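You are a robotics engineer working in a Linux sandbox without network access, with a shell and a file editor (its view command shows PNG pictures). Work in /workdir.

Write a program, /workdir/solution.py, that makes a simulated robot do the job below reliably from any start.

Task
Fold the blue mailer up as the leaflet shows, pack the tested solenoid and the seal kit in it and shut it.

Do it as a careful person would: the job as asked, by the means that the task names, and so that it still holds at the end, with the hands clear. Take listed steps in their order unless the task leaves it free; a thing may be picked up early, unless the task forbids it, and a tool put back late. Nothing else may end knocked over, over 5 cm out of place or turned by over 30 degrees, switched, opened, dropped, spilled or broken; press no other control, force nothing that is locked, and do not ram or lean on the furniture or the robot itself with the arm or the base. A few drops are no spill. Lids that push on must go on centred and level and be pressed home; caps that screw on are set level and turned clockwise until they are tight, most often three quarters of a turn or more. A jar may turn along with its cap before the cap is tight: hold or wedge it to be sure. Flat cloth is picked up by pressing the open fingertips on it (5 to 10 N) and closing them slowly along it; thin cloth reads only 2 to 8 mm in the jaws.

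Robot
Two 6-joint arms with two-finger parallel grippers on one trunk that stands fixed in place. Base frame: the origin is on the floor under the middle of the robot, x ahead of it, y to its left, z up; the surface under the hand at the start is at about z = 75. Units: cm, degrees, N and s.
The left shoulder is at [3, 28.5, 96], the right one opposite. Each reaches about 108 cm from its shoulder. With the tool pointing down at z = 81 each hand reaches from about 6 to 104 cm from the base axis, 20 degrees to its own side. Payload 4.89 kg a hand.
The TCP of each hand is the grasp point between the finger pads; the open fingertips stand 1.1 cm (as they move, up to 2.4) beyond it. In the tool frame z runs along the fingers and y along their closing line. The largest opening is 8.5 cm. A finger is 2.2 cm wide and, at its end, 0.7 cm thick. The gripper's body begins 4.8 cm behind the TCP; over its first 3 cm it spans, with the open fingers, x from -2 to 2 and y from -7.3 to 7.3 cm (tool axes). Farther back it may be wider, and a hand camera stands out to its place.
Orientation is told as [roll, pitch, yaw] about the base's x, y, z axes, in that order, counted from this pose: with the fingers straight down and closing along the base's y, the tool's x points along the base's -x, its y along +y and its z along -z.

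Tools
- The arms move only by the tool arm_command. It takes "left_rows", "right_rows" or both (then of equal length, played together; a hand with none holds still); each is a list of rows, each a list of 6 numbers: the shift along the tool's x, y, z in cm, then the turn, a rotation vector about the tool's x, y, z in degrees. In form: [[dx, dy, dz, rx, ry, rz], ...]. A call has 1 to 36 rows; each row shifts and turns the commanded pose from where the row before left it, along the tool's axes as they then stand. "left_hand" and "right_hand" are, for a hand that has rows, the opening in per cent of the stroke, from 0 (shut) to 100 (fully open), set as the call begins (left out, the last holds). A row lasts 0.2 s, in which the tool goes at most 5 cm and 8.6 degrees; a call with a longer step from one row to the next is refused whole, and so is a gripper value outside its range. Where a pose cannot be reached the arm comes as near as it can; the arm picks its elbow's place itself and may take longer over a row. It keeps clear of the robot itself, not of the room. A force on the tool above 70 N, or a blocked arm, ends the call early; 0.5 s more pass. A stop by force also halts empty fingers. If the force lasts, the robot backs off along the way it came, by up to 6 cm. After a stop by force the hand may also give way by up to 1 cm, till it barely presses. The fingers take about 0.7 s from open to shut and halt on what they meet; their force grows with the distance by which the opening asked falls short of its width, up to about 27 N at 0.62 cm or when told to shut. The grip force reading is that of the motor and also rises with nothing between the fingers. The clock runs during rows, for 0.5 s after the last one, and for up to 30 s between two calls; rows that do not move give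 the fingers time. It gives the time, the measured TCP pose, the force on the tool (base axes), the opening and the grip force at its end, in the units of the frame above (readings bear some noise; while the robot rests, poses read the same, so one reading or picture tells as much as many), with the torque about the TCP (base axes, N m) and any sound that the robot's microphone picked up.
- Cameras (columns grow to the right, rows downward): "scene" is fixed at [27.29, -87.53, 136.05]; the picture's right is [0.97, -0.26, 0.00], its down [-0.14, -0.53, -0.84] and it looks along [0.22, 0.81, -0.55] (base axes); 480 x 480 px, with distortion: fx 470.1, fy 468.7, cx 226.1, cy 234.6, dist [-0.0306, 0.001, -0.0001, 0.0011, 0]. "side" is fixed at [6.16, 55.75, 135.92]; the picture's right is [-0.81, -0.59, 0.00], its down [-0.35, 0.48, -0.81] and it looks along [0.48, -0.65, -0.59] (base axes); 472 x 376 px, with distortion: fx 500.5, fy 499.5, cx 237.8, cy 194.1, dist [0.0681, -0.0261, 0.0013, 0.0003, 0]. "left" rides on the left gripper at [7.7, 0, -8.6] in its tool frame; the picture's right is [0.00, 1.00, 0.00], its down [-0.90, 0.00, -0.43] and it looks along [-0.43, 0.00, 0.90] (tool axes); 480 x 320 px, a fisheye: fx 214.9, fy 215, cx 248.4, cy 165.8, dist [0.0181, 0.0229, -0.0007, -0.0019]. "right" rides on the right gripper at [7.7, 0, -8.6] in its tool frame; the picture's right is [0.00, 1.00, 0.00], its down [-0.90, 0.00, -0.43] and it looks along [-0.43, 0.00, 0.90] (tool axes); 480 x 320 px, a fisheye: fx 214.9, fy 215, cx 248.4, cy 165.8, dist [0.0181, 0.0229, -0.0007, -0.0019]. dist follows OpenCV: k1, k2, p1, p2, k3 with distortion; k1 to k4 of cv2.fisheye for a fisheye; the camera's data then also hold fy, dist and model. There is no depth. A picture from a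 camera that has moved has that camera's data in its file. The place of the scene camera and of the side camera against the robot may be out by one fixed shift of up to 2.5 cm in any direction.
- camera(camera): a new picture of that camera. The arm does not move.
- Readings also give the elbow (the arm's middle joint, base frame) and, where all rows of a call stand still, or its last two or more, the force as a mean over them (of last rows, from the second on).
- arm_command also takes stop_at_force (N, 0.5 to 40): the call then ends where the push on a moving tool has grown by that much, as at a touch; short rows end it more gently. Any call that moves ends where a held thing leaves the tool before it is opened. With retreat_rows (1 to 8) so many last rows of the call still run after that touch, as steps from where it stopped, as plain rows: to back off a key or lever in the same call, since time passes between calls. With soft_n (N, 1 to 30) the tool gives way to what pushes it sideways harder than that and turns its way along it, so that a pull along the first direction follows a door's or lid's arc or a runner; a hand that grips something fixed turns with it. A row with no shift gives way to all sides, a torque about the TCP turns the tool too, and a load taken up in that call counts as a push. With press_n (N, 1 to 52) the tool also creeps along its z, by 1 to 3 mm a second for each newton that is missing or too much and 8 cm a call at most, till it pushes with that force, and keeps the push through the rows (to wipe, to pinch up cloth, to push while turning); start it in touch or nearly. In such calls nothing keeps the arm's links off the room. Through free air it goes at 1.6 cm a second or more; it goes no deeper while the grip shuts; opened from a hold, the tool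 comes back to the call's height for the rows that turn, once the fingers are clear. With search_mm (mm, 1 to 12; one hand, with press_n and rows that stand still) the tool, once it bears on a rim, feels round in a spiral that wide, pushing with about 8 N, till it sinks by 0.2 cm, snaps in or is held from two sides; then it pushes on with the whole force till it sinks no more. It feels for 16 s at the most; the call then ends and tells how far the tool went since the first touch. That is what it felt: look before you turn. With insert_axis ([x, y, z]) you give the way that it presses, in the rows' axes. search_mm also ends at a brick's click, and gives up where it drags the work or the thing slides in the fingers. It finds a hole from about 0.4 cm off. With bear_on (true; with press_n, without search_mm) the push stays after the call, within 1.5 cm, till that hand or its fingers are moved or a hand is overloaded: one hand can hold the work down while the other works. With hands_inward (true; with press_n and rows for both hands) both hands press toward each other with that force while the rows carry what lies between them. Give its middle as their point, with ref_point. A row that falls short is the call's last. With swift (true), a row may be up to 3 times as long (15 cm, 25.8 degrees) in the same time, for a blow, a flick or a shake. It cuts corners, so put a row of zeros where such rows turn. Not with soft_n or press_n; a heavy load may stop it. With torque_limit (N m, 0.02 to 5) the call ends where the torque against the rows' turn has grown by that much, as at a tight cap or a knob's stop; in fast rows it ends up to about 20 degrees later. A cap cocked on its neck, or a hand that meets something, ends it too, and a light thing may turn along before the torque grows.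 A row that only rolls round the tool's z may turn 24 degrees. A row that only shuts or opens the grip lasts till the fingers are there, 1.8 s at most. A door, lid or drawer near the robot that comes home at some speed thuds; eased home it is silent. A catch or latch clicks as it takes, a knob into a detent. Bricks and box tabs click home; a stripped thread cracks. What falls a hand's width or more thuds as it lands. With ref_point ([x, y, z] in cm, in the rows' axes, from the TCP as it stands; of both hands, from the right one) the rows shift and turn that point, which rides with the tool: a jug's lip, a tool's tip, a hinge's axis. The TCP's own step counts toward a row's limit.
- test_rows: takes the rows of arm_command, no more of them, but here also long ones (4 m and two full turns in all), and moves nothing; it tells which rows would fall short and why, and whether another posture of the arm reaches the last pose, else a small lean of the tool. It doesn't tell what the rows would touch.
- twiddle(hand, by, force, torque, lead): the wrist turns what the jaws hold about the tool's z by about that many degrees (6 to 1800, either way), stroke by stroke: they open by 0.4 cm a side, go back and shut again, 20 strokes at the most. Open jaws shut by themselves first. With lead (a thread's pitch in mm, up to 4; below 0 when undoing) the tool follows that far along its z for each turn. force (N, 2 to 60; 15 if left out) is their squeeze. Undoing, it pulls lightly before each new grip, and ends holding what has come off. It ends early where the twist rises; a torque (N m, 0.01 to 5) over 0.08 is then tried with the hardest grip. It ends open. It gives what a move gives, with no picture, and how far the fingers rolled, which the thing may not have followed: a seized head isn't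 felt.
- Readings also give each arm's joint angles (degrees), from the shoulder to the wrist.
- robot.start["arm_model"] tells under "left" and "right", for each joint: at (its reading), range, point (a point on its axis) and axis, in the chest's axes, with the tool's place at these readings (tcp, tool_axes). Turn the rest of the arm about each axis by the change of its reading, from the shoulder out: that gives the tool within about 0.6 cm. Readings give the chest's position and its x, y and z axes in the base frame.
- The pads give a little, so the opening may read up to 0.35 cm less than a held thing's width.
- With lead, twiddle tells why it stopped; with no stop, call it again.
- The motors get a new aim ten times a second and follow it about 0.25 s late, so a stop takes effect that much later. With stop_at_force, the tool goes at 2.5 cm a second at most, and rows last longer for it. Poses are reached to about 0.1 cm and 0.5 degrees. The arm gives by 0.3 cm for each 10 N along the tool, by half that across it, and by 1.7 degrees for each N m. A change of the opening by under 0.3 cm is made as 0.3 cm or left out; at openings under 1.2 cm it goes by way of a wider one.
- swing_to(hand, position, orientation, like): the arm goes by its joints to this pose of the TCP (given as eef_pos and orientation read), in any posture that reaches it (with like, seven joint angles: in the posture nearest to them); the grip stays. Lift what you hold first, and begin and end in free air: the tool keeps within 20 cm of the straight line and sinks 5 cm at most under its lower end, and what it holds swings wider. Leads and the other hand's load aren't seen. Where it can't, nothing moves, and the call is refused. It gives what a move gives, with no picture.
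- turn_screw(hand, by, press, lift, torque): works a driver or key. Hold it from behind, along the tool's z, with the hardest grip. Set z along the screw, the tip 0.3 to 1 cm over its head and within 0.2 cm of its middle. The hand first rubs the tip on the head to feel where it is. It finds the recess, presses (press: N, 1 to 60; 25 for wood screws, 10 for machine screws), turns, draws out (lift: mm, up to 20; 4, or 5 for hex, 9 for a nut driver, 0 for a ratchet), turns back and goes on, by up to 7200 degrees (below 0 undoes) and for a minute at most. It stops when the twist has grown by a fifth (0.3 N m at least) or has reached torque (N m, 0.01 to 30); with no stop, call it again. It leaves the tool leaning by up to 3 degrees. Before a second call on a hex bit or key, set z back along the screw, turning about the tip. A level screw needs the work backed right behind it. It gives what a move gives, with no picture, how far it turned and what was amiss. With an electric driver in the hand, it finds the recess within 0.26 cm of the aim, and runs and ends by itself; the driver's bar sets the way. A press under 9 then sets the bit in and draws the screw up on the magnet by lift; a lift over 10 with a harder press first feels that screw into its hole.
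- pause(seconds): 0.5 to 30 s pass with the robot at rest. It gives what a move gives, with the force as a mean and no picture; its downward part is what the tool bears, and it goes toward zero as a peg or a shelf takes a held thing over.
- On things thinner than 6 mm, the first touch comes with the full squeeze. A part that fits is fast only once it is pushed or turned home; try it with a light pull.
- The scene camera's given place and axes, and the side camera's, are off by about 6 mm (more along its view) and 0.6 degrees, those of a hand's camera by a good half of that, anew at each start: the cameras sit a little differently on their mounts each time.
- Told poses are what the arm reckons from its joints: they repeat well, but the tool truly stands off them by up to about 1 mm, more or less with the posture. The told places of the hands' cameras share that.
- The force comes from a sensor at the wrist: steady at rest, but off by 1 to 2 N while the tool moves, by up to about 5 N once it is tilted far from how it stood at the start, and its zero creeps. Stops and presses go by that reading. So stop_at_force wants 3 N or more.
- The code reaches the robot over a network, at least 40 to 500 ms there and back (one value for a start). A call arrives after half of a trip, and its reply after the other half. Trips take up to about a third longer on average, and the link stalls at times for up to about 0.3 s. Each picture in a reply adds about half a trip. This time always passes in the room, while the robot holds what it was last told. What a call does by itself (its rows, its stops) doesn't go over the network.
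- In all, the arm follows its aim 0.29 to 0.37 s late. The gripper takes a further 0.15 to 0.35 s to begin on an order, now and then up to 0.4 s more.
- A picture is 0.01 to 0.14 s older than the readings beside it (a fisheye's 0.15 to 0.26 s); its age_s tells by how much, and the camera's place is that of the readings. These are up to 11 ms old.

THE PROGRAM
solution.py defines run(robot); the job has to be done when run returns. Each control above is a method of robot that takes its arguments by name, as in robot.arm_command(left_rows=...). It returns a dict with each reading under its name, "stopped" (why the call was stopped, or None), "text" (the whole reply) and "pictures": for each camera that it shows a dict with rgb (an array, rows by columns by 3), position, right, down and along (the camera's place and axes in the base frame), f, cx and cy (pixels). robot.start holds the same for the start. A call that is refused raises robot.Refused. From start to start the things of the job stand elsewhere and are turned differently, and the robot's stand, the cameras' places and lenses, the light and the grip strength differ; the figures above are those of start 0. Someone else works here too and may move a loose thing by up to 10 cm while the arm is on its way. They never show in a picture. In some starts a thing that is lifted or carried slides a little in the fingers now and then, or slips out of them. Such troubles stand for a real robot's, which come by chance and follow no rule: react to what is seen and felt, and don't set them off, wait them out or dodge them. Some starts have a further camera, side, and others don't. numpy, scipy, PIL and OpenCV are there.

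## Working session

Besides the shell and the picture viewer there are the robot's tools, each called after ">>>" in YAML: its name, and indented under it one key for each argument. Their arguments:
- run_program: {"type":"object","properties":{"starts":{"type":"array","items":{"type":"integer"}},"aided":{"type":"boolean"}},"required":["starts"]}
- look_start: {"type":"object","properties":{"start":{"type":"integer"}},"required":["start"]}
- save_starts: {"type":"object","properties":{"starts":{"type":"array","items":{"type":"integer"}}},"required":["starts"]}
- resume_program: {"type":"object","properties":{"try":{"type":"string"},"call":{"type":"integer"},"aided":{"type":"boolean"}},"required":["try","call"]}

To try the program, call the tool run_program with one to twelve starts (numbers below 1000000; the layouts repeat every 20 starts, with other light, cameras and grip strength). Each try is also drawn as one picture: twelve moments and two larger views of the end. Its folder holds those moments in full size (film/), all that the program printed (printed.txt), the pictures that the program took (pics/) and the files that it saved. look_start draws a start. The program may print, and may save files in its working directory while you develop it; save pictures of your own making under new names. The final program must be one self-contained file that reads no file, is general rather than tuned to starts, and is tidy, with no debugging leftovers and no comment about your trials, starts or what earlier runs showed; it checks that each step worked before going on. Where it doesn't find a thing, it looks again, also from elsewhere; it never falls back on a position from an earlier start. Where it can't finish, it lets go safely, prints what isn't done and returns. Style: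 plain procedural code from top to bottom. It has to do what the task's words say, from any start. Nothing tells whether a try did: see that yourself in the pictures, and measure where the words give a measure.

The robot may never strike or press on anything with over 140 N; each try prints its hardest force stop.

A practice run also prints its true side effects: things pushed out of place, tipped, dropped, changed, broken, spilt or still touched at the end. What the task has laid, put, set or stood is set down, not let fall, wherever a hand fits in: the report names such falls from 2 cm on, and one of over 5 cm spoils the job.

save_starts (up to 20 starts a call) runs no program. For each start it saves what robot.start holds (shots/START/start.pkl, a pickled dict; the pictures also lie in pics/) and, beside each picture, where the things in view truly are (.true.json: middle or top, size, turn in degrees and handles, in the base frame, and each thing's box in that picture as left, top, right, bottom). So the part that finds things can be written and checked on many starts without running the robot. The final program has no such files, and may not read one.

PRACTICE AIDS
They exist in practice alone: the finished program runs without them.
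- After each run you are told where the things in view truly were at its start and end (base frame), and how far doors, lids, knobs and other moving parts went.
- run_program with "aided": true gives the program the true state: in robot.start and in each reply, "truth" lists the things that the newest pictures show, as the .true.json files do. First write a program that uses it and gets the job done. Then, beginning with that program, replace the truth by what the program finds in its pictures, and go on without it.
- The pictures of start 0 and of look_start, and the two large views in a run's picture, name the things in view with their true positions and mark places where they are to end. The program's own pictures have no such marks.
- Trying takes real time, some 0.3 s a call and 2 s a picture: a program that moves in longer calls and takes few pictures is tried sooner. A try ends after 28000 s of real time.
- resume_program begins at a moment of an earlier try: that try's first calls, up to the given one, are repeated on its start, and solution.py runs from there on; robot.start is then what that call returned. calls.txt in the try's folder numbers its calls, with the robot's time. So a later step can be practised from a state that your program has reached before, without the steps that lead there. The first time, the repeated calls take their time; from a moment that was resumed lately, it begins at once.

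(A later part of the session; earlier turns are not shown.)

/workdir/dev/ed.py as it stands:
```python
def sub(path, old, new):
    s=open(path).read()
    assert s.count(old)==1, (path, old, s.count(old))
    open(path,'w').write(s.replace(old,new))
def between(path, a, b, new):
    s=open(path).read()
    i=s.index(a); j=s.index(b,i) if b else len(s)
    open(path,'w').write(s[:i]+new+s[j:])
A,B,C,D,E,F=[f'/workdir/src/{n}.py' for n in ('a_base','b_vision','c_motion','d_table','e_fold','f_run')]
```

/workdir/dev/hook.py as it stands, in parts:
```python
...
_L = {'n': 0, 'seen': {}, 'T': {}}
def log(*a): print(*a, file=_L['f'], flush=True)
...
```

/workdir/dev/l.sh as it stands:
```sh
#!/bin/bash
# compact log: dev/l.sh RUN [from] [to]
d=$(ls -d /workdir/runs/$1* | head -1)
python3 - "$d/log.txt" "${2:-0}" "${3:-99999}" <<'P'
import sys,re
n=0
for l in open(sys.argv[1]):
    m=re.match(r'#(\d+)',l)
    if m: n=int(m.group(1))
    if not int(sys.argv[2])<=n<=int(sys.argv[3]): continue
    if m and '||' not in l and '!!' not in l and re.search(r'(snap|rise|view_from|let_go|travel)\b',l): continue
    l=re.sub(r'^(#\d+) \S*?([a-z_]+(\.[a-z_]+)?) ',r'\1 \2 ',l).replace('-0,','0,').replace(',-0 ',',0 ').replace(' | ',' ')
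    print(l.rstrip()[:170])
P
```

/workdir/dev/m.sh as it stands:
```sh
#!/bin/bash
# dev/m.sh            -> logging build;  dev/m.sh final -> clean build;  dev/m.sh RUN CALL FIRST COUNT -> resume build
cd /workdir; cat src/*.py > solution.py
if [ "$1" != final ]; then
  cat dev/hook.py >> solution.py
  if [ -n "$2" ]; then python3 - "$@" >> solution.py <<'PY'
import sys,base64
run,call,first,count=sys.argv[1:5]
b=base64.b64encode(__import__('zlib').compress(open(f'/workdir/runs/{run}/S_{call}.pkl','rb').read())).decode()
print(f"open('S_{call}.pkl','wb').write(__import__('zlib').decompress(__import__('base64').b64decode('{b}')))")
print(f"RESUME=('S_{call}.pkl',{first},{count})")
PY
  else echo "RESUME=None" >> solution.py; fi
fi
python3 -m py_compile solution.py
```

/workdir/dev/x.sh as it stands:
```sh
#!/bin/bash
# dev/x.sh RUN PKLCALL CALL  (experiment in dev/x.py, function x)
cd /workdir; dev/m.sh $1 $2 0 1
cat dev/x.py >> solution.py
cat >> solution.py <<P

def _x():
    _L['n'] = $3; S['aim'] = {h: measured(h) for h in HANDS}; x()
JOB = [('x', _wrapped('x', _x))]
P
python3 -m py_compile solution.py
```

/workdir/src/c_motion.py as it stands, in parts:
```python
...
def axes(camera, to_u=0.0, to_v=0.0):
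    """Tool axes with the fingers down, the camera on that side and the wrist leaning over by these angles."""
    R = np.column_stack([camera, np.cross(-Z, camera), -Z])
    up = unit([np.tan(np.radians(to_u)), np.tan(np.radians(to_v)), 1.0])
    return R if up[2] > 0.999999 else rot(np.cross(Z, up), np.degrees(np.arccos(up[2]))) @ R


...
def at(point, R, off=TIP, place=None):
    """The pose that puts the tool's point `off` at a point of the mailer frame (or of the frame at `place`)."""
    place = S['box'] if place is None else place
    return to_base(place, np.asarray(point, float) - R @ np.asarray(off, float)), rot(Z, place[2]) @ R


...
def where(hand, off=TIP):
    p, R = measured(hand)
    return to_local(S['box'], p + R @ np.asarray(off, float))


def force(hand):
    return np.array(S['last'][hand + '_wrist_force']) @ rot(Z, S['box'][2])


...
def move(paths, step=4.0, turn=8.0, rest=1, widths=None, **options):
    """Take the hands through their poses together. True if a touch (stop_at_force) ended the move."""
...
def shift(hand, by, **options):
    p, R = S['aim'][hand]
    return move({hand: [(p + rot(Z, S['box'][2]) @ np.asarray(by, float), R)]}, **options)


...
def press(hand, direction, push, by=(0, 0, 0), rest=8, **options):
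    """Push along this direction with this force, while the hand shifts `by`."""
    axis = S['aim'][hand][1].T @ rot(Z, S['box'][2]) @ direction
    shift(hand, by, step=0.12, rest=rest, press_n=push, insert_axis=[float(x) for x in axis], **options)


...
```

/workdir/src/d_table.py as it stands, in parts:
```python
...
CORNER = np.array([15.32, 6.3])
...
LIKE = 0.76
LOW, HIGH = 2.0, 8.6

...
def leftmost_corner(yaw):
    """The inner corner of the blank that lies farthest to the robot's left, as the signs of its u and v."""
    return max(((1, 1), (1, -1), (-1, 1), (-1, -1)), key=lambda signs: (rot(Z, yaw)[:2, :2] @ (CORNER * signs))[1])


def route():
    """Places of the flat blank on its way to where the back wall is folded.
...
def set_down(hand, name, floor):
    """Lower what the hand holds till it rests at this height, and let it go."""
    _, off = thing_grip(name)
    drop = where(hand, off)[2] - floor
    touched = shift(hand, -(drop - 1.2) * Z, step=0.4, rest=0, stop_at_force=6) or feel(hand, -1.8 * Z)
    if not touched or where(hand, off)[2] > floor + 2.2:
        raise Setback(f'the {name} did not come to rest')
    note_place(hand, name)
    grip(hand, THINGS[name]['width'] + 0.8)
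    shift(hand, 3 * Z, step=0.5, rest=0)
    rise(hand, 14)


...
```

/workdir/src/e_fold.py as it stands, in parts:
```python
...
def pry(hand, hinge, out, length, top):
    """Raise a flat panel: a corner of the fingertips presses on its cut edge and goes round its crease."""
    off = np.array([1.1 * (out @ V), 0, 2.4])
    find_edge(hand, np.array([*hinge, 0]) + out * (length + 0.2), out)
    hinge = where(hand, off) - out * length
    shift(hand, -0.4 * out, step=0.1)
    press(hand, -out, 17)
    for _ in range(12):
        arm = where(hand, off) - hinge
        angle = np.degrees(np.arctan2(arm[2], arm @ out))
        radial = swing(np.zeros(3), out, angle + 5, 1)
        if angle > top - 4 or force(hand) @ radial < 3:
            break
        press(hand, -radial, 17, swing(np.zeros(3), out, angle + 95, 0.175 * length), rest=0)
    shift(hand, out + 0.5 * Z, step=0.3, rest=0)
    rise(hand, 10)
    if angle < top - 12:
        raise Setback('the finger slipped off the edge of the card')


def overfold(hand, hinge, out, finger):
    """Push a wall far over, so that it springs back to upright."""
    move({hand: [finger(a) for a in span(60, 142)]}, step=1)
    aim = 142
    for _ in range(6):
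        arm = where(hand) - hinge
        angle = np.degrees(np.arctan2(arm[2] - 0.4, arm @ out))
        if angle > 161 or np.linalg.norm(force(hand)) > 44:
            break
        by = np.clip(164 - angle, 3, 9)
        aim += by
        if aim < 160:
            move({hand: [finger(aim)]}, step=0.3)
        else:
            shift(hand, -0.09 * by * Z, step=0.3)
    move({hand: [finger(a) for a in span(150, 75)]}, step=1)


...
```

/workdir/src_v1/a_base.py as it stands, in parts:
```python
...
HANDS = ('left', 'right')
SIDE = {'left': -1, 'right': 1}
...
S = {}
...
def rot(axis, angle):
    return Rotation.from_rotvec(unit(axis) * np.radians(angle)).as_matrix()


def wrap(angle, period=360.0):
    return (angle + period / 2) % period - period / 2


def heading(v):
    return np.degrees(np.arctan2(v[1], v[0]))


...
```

```bash
cd /workdir; cat > dev/e1.py <<'E'
from ed import *
sub(E, """    shift(hand, -0.4 * out, step=0.1)
    press(hand, -out, 17)
""", """    for _ in range(6):
        if force(hand) @ out > 14:
            break
        shift(hand, -0.3 * out, step=0.1, rest=2)
""")
E
cd dev; python3 e1.py; cd ..; cat > dev/x.py <<'E'
def x():
    _L['both']=True
    S['box']=np.array([56.51,-12.88,68.41])
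    places = route()
    first = places[0][2] + np.clip(places[-1][2] - places[0][2], -4, 4)
    su, sv = leftmost_corner(first)
    stroke = [place for place in places if abs(wrap(place[2] + heading(CORNER * (su, sv)) - 90)) < 73]
    corners={'left': (su, sv), 'right': (-su, -sv)}
    def pose(hand, gap, height, place=None):
        return at([*(CORNER + gap) * corners[hand], height], axes(camera[hand]), place=place)
    halfway = rot(Z, (stroke[0][2] + stroke[-1][2]) / 2)
    camera = {hand: max((U, -U), key=lambda side: halfway @ side @ [-1, -0.4 * SIDE[hand], 0]) for hand in HANDS}
    log(np.array(stroke)[-30::3])
    rest=[p for p in stroke if p[2]<50]
    for i in range(0,len(rest),3):
        move({h:[pose(h,0,0.03,p) for p in rest[i:i+3]] for h in HANDS},step=0.8,turn=3,rest=0,stop_at_force=28)
        log('   ',rest[min(i+2,len(rest)-1)],S['last']['right_joint angles'],S['last']['right_eef_pos'],S['last']['right_elbow'],S['last']['stopped'] or '')
E
dev/x.sh 060_start17 10 40; ls runs/060_start17/*.pkl
```

```text
runs/060_start17/S_0.pkl
runs/060_start17/S_10.pkl
runs/060_start17/S_128.pkl
runs/060_start17/S_179.pkl
runs/060_start17/S_228.pkl
runs/060_start17/S_330.pkl
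runs/060_start17/S_352.pkl
runs/060_start17/S_374.pkl
runs/060_start17/S_400.pkl
runs/060_start17/S_47.pkl
runs/060_start17/S_76.pkl
```

>>> resume_program:
  try: "060_start17"
  call: 40
  aided: true

```text
start 17: the program ran to its end; ended at 107 s after 6 calls; force stops 0; side effects: post box right side is still touched; post box right roll is still touched; post box left side is still touched; post box left roll is still touched; post box left inner is still touched; picture: runs/062_start17/film.png
truly, at the start (base frame, cm): blue mailer middle [56.6, -12.9, 75.1], turned 68.0 degrees; tested solenoid middle [43.9, 19.9, 76.2], turned -11.0 degrees; blue mailer inside top [56.2, -12.8, 75.3], turned 68.0 degrees; seal kit middle [33.1, -44.6, 75.9], turned 66.0 degrees; blue mailer right inner wall middle [63.9, 5.4, 75.1], turned to 0.0 degrees (shut 90.0, open 0.0); blue mailer right wall top middle [62.6, 2.1, 75.1], turned to 0.0 degrees (shut 90.0, open 0.0); blue mailer right outer wall middle [61.2, -1.2, 75.1], turned to -0.0 degrees (shut 90.0, open 0.0); blue mailer right front ear middle [69.0, -5.5, 75.1], turned to -0.0 degrees (shut 90.0, open 0.0); blue mailer right back ear middle [52.7, 1.0, 75.1], turned to 0.0 degrees (shut 90.0, open 0.0); blue mailer right lid wing middle [44.1, 3.5, 75.1], turned to 0.0 degrees (shut 90.0, open 0.0); leaflet middle [82.8, -15.9, 88.3], turned -94.0 degrees; blue mailer front wall middle [64.8, -16.2, 75.1], turned to 0.0 degrees (shut 90.0, open 0.0); blue mailer back wall middle [48.3, -9.6, 75.1], turned to -0.0 degrees (shut 90.0, open 0.0); blue mailer left front ear middle [60.5, -26.8, 75.1], turned to -0.0 degrees (shut 90.0, open 0.0); blue mailer left inner wall middle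 [49.3, -31.2, 75.1], turned to 0.0 degrees (shut 90.0, open 0.0); red spool middle [43.5, -55.1, 77.6], turned -90.0 degrees
truly, at the end (base frame, cm): blue mailer middle [43.0, -7.3, 75.2], turned 1.0 degrees; tested solenoid middle [68.3, 19.0, 76.2], turned 89.0 degrees; blue mailer inside top [43.0, -6.9, 75.3], turned 1.0 degrees; seal kit middle [33.1, -44.6, 75.9], turned 66.0 degrees; blue mailer left wall top middle [26.8, -7.5, 75.1], turned to 0.1 degrees (shut 90.0, open 0.0); blue mailer right back ear middle [54.4, 1.7, 75.2], turned to 0.3 degrees (shut 90.0, open 0.0); blue mailer right wall top middle [59.2, -7.0, 75.1], turned to 0.1 degrees (shut 90.0, open 0.0); blue mailer left front ear middle [31.6, -16.2, 75.2], turned to 0.3 degrees (shut 90.0, open 0.0); blue mailer left inner wall middle [23.3, -7.5, 75.2], turned to -0.0 degrees (shut 90.0, open 0.0); blue mailer left outer wall middle [30.4, -7.4, 75.1], turned to -0.0 degrees (shut 90.0, open 0.0); blue mailer right outer wall middle [55.6, -7.1, 75.1], turned to -0.0 degrees (shut 90.0, open 0.0); blue mailer right inner wall middle [62.7, -7.0, 75.2], turned to 0.0 degrees (shut 90.0, open 0.0); blue mailer right lid wing middle [53.3, 10.6, 75.2], turned to 0.1 degrees (shut 90.0, open 0.0); blue mailer left back ear middle [31.4, 1.3, 75.2], turned to 0.0 degrees (shut 90.0, open 0.0); blue mailer right front ear middle [54.6, -15.8, 75.2], turned to 0.0 degrees (shut 90.0, open 0.0); blue mailer back wall middle [42.9, 1.7, 75.2], turned to -0.0 degrees (shut 90.0, open 0.0)
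truly, parts that move: blue mailer right inner wall turns from 90 (shut) to 0 (open) degrees: 0 at the start, 0 to 0 on the way, 0 at the end; blue mailer right wall top turns from 90 (shut) to 0 (open) degrees: 0 at the start, 0 to 0.6 on the way, 0.1 at the end; blue mailer right outer wall turns from 90 (shut) to 0 (open) degrees: -0 at the start, -0 to -0 on the way, -0 at the end; blue mailer right front ear turns from 90 (shut) to 0 (open) degrees: -0 at the start, -0 to -0 on the way, 0 at the end; blue mailer right back ear turns from 90 (shut) to 0 (open) degrees: 0 at the start, 0 to 1 on the way, 0.3 at the end; blue mailer right lid wing turns from 90 (shut) to 0 (open) degrees: 0 at the start, 0 to 0.1 on the way, 0.1 at the end; blue mailer front wall turns from 90 (shut) to 0 (open) degrees: 0 at the start, 0 to 0 on the way, 0 at the end; blue mailer back wall turns from 90 (shut) to 0 (open) degrees: -0 at the start, -0 to -0 on the way, -0 at the end
The mailer is folded, packed and shut.
```

```bash
cd /workdir; cat runs/062_start17/log.txt | cut -c1-200; sed -n 39,42p runs/060_start17/calls.txt
```

```text
== x 10
[[49.03 -8.24 68.41]
 [47.54 -7.31 68.41]
 [46.75 -7.   65.42]
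 [45.41 -7.   56.45]
 [44.44 -7.   47.49]
 [43.48 -7.   38.52]
 [42.39 -7.   29.55]
 [41.2  -7.   20.59]
 [41.39 -7.   11.62]
 [42.66 -7.    2.65]]
#41 _x.x | l 17.3,12.7,0.2 F-0,1,4 | r -15.7,15.2,0.2 F0,-4,7 || box[43.9,-7.1,75.2]42 kit[33.1,-44.6,75.9]66 sol[68.3,19.0,76.2]89
    [43.82 -7.   41.51] [11.7, 11.2, 0.0, 145.1, 156.2, 89.8, -29.8] [36.57, -21.9, 77.6] [13.91, -39.6, 137.69] 
#42 _x.x | l 16.5,11.1,0.2 F3,1,5 | r -15.7,18.7,0.3 F-2,-4,8 || box[43.0,-7.1,75.2]34
    [42.77 -7.   32.54] [15.4, 9.2, 0.0, 147.9, 157.2, 90.0, -17.1] [33.36, -20.57, 77.65] [12.4, -39.47, 138.0] 
#43 _x.x | l 15.3,9.6,0.2 F2,1,6 | r -15.3,22.3,0.3 F-1,-4,8 || box[41.8,-7.1,75.2]25
    [41.61 -7.   23.58] [19.8, 7.7, 0.0, 150.1, 158.0, 89.8, -3.8] [30.16, -18.95, 77.66] [11.1, -39.4, 138.09] 
#44 _x.x | l 14.0,7.8,0.3 F2,2,5 | r -14.4,24.9,0.3 F-3,-3,9 || box[41.5,-7.2,75.2]17
    [41.21 -7.   14.61] [24.7, 7.5, 0.0, 150.2, 157.9, 89.9, 10.1] [28.05, -17.06, 77.67] [10.78, -38.99, 138.12] 
#45 _x.x | l 12.9,4.8,0.3 F1,3,7 | r -12.5,26.2,0.3 F-4,-1,11 || box[42.5,-7.3,75.2]9
    [42.28 -7.    5.64] [28.7, 9.1, 0.0, 147.6, 156.3, 89.8, 23.0] [27.6, -14.84, 77.68] [11.59, -38.21, 138.0] 
#46 _x.x | l 11.2,2.5,0.3 F3,1,5 | r -10.5,27.7,0.3 F-4,-1,12 || box[43.0,-7.3,75.2]1
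    [42.58 -7.   -3.32] [33.1, 10.7, 0.0, 145.4, 155.8, 90.1, 36.4] [26.88, -12.43, 77.65] [12.2, -37.1, 137.8] 
39 85.2 s arm_command
40 94.6 s arm_command
41 102.1 s arm_command
42 107.1 s arm_command
```

```bash
cd /workdir; grep -n "@@ mailer" runs/060_start7/log.txt | awk '{print}' | cut -c1-130 | head -8; dev/l.sh 060_start19 352 378
```

```text
9:  @@ mailer [ 44.31  -5.21 -92.82] err [-0.09 -0.21  0.18] mech [10.6  5.   3. ]  0.968
13:  @@ mailer [ 44.4  -5.4 -91.8] err [-0.  -0.4  1.2] mech [10.6  5.   3. ]  0.960
24:  @@ mailer [ 44.48  -5.   -92.38] err [ 0.08 -0.    0.62] mech [ 0.11 -0.03  0.47]  0.976
45:  @@ mailer [ 44.48  -4.98 -92.42] err [0.08 0.02 0.58] mech [ 0.08 -0.    0.62]  0.977
58:  @@ mailer [ 39.84  -7.03 -89.66] err [0.04 0.07 0.34] mech [-0.05  0.1   0.  ]  0.972
59:  @@ mailer [ 39.84  -7.03 -89.67] err [0.04 0.07 0.33] mech [0.04 0.07 0.34]  0.972
61:  @@ mailer [ 39.84  -7.04 -89.66] err [0.04 0.06 0.34] mech [0.04 0.07 0.33] b-0 f0 0.972
62:  @@ mailer [ 39.84  -7.03 -89.66] err [0.04 0.07 0.34] mech [0.04 0.06 0.34]  0.972
  @@ mailer [ 50.47  -6.86 -89.71] err [0.47 0.44 0.29] mech [-0.01  0.12 -0.04] ls94 rs91 b90 0.959
== pack the solenoid 353
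  @@ mailer [ 50.42  -6.89 -89.74] err [0.42 0.41 0.26] mech [0.47 0.44 0.29] b90 0.961
  @@ solenoid 0.17 [ 47.5   -1.81 -15.74]
#354 pick.hover l -30.9,12.7,30.9 F0,0,0
#355 hover.approach l -30.9,12.6,13.0 F0,0,0
#356 hover.approach l -30.8,12.5,9.9 F0,0,1
  @@ solenoid 0.84 [63.19 24.28  0.  ]
#358 pack.pick l -31.2,13.1,6.2 F0,0,1 w5.64
#359 pick.approach l -31.2,13.1,0.4 F0,0,0 w5.64
#360 pick.grip l -31.2,13.1,0.5 F0,0,1 w2.4 || sol[62.7,24.3,76.2]-89
#361 pack.pick l -31.2,13.1,2.2 F0,0,-1 w2.4
#362 carry_to.carry l -31.2,13.1,2.2 F0,0,-1 w2.4
#363 carry_to.carry l -22.1,-0.4,2.3 F0,1,-1 w2.4 || sol[49.5,15.1,76.5]-90t2
#364 carry_to.carry l -22.0,-0.3,8.8 F0,0,-2 w2.4 || sol[49.5,15.0,82.9]-90t2
#365 carry_to.carry l -3.5,0.4,8.8 F-2,1,3 w2.4 || box[50.1,-12.8,75.1]-90 sol[50.3,-3.5,83.0]-90t2
#366 pack.set_down l -3.4,0.4,8.8 F-1,1,1 w2.4 touch
  !!SETBACK the solenoid did not come to rest
#367 carry_to.carry l -3.4,0.4,8.8 F0,1,1 w2.4
#368 carry_to.carry l -24.0,-0.4,8.8 F0,0,-1 w2.4 || sol[49.5,17.0,83.0]-89t2
#369 withdraw.set_down l -24.0,-0.4,2.0 F1,0,1 w2.4 touch || sol[49.4,17.1,76.2]-89t2
#370 set_down.grip l -24.0,-0.4,2.0 F0,0,0 w3.2
#371 withdraw.set_down l -24.0,-0.4,5.0 F0,1,0 w3.2
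#373 withdraw.grip l -24.0,-0.4,11.6 F0,0,0 w5.2
#374 back_off.withdraw l -24.0,-2.3,21.5 F0,1,0 w5.2
#376 back_off.withdraw
#377 back_off.withdraw
== pack the solenoid 377
```

```bash
cd /workdir; cat > dev/e1.py <<'E'
from ed import *
sub(D, "LOW, HIGH = 2.0, 8.6", "LOW, HIGH = 2.0, 9.8")
sub(D, "where(hand, off)[2] > floor + 2.2", "where(hand, off)[2] > floor + 4")
E
cd dev; python3 e1.py; cd ..; dev/m.sh
```

```text
(no output)
```

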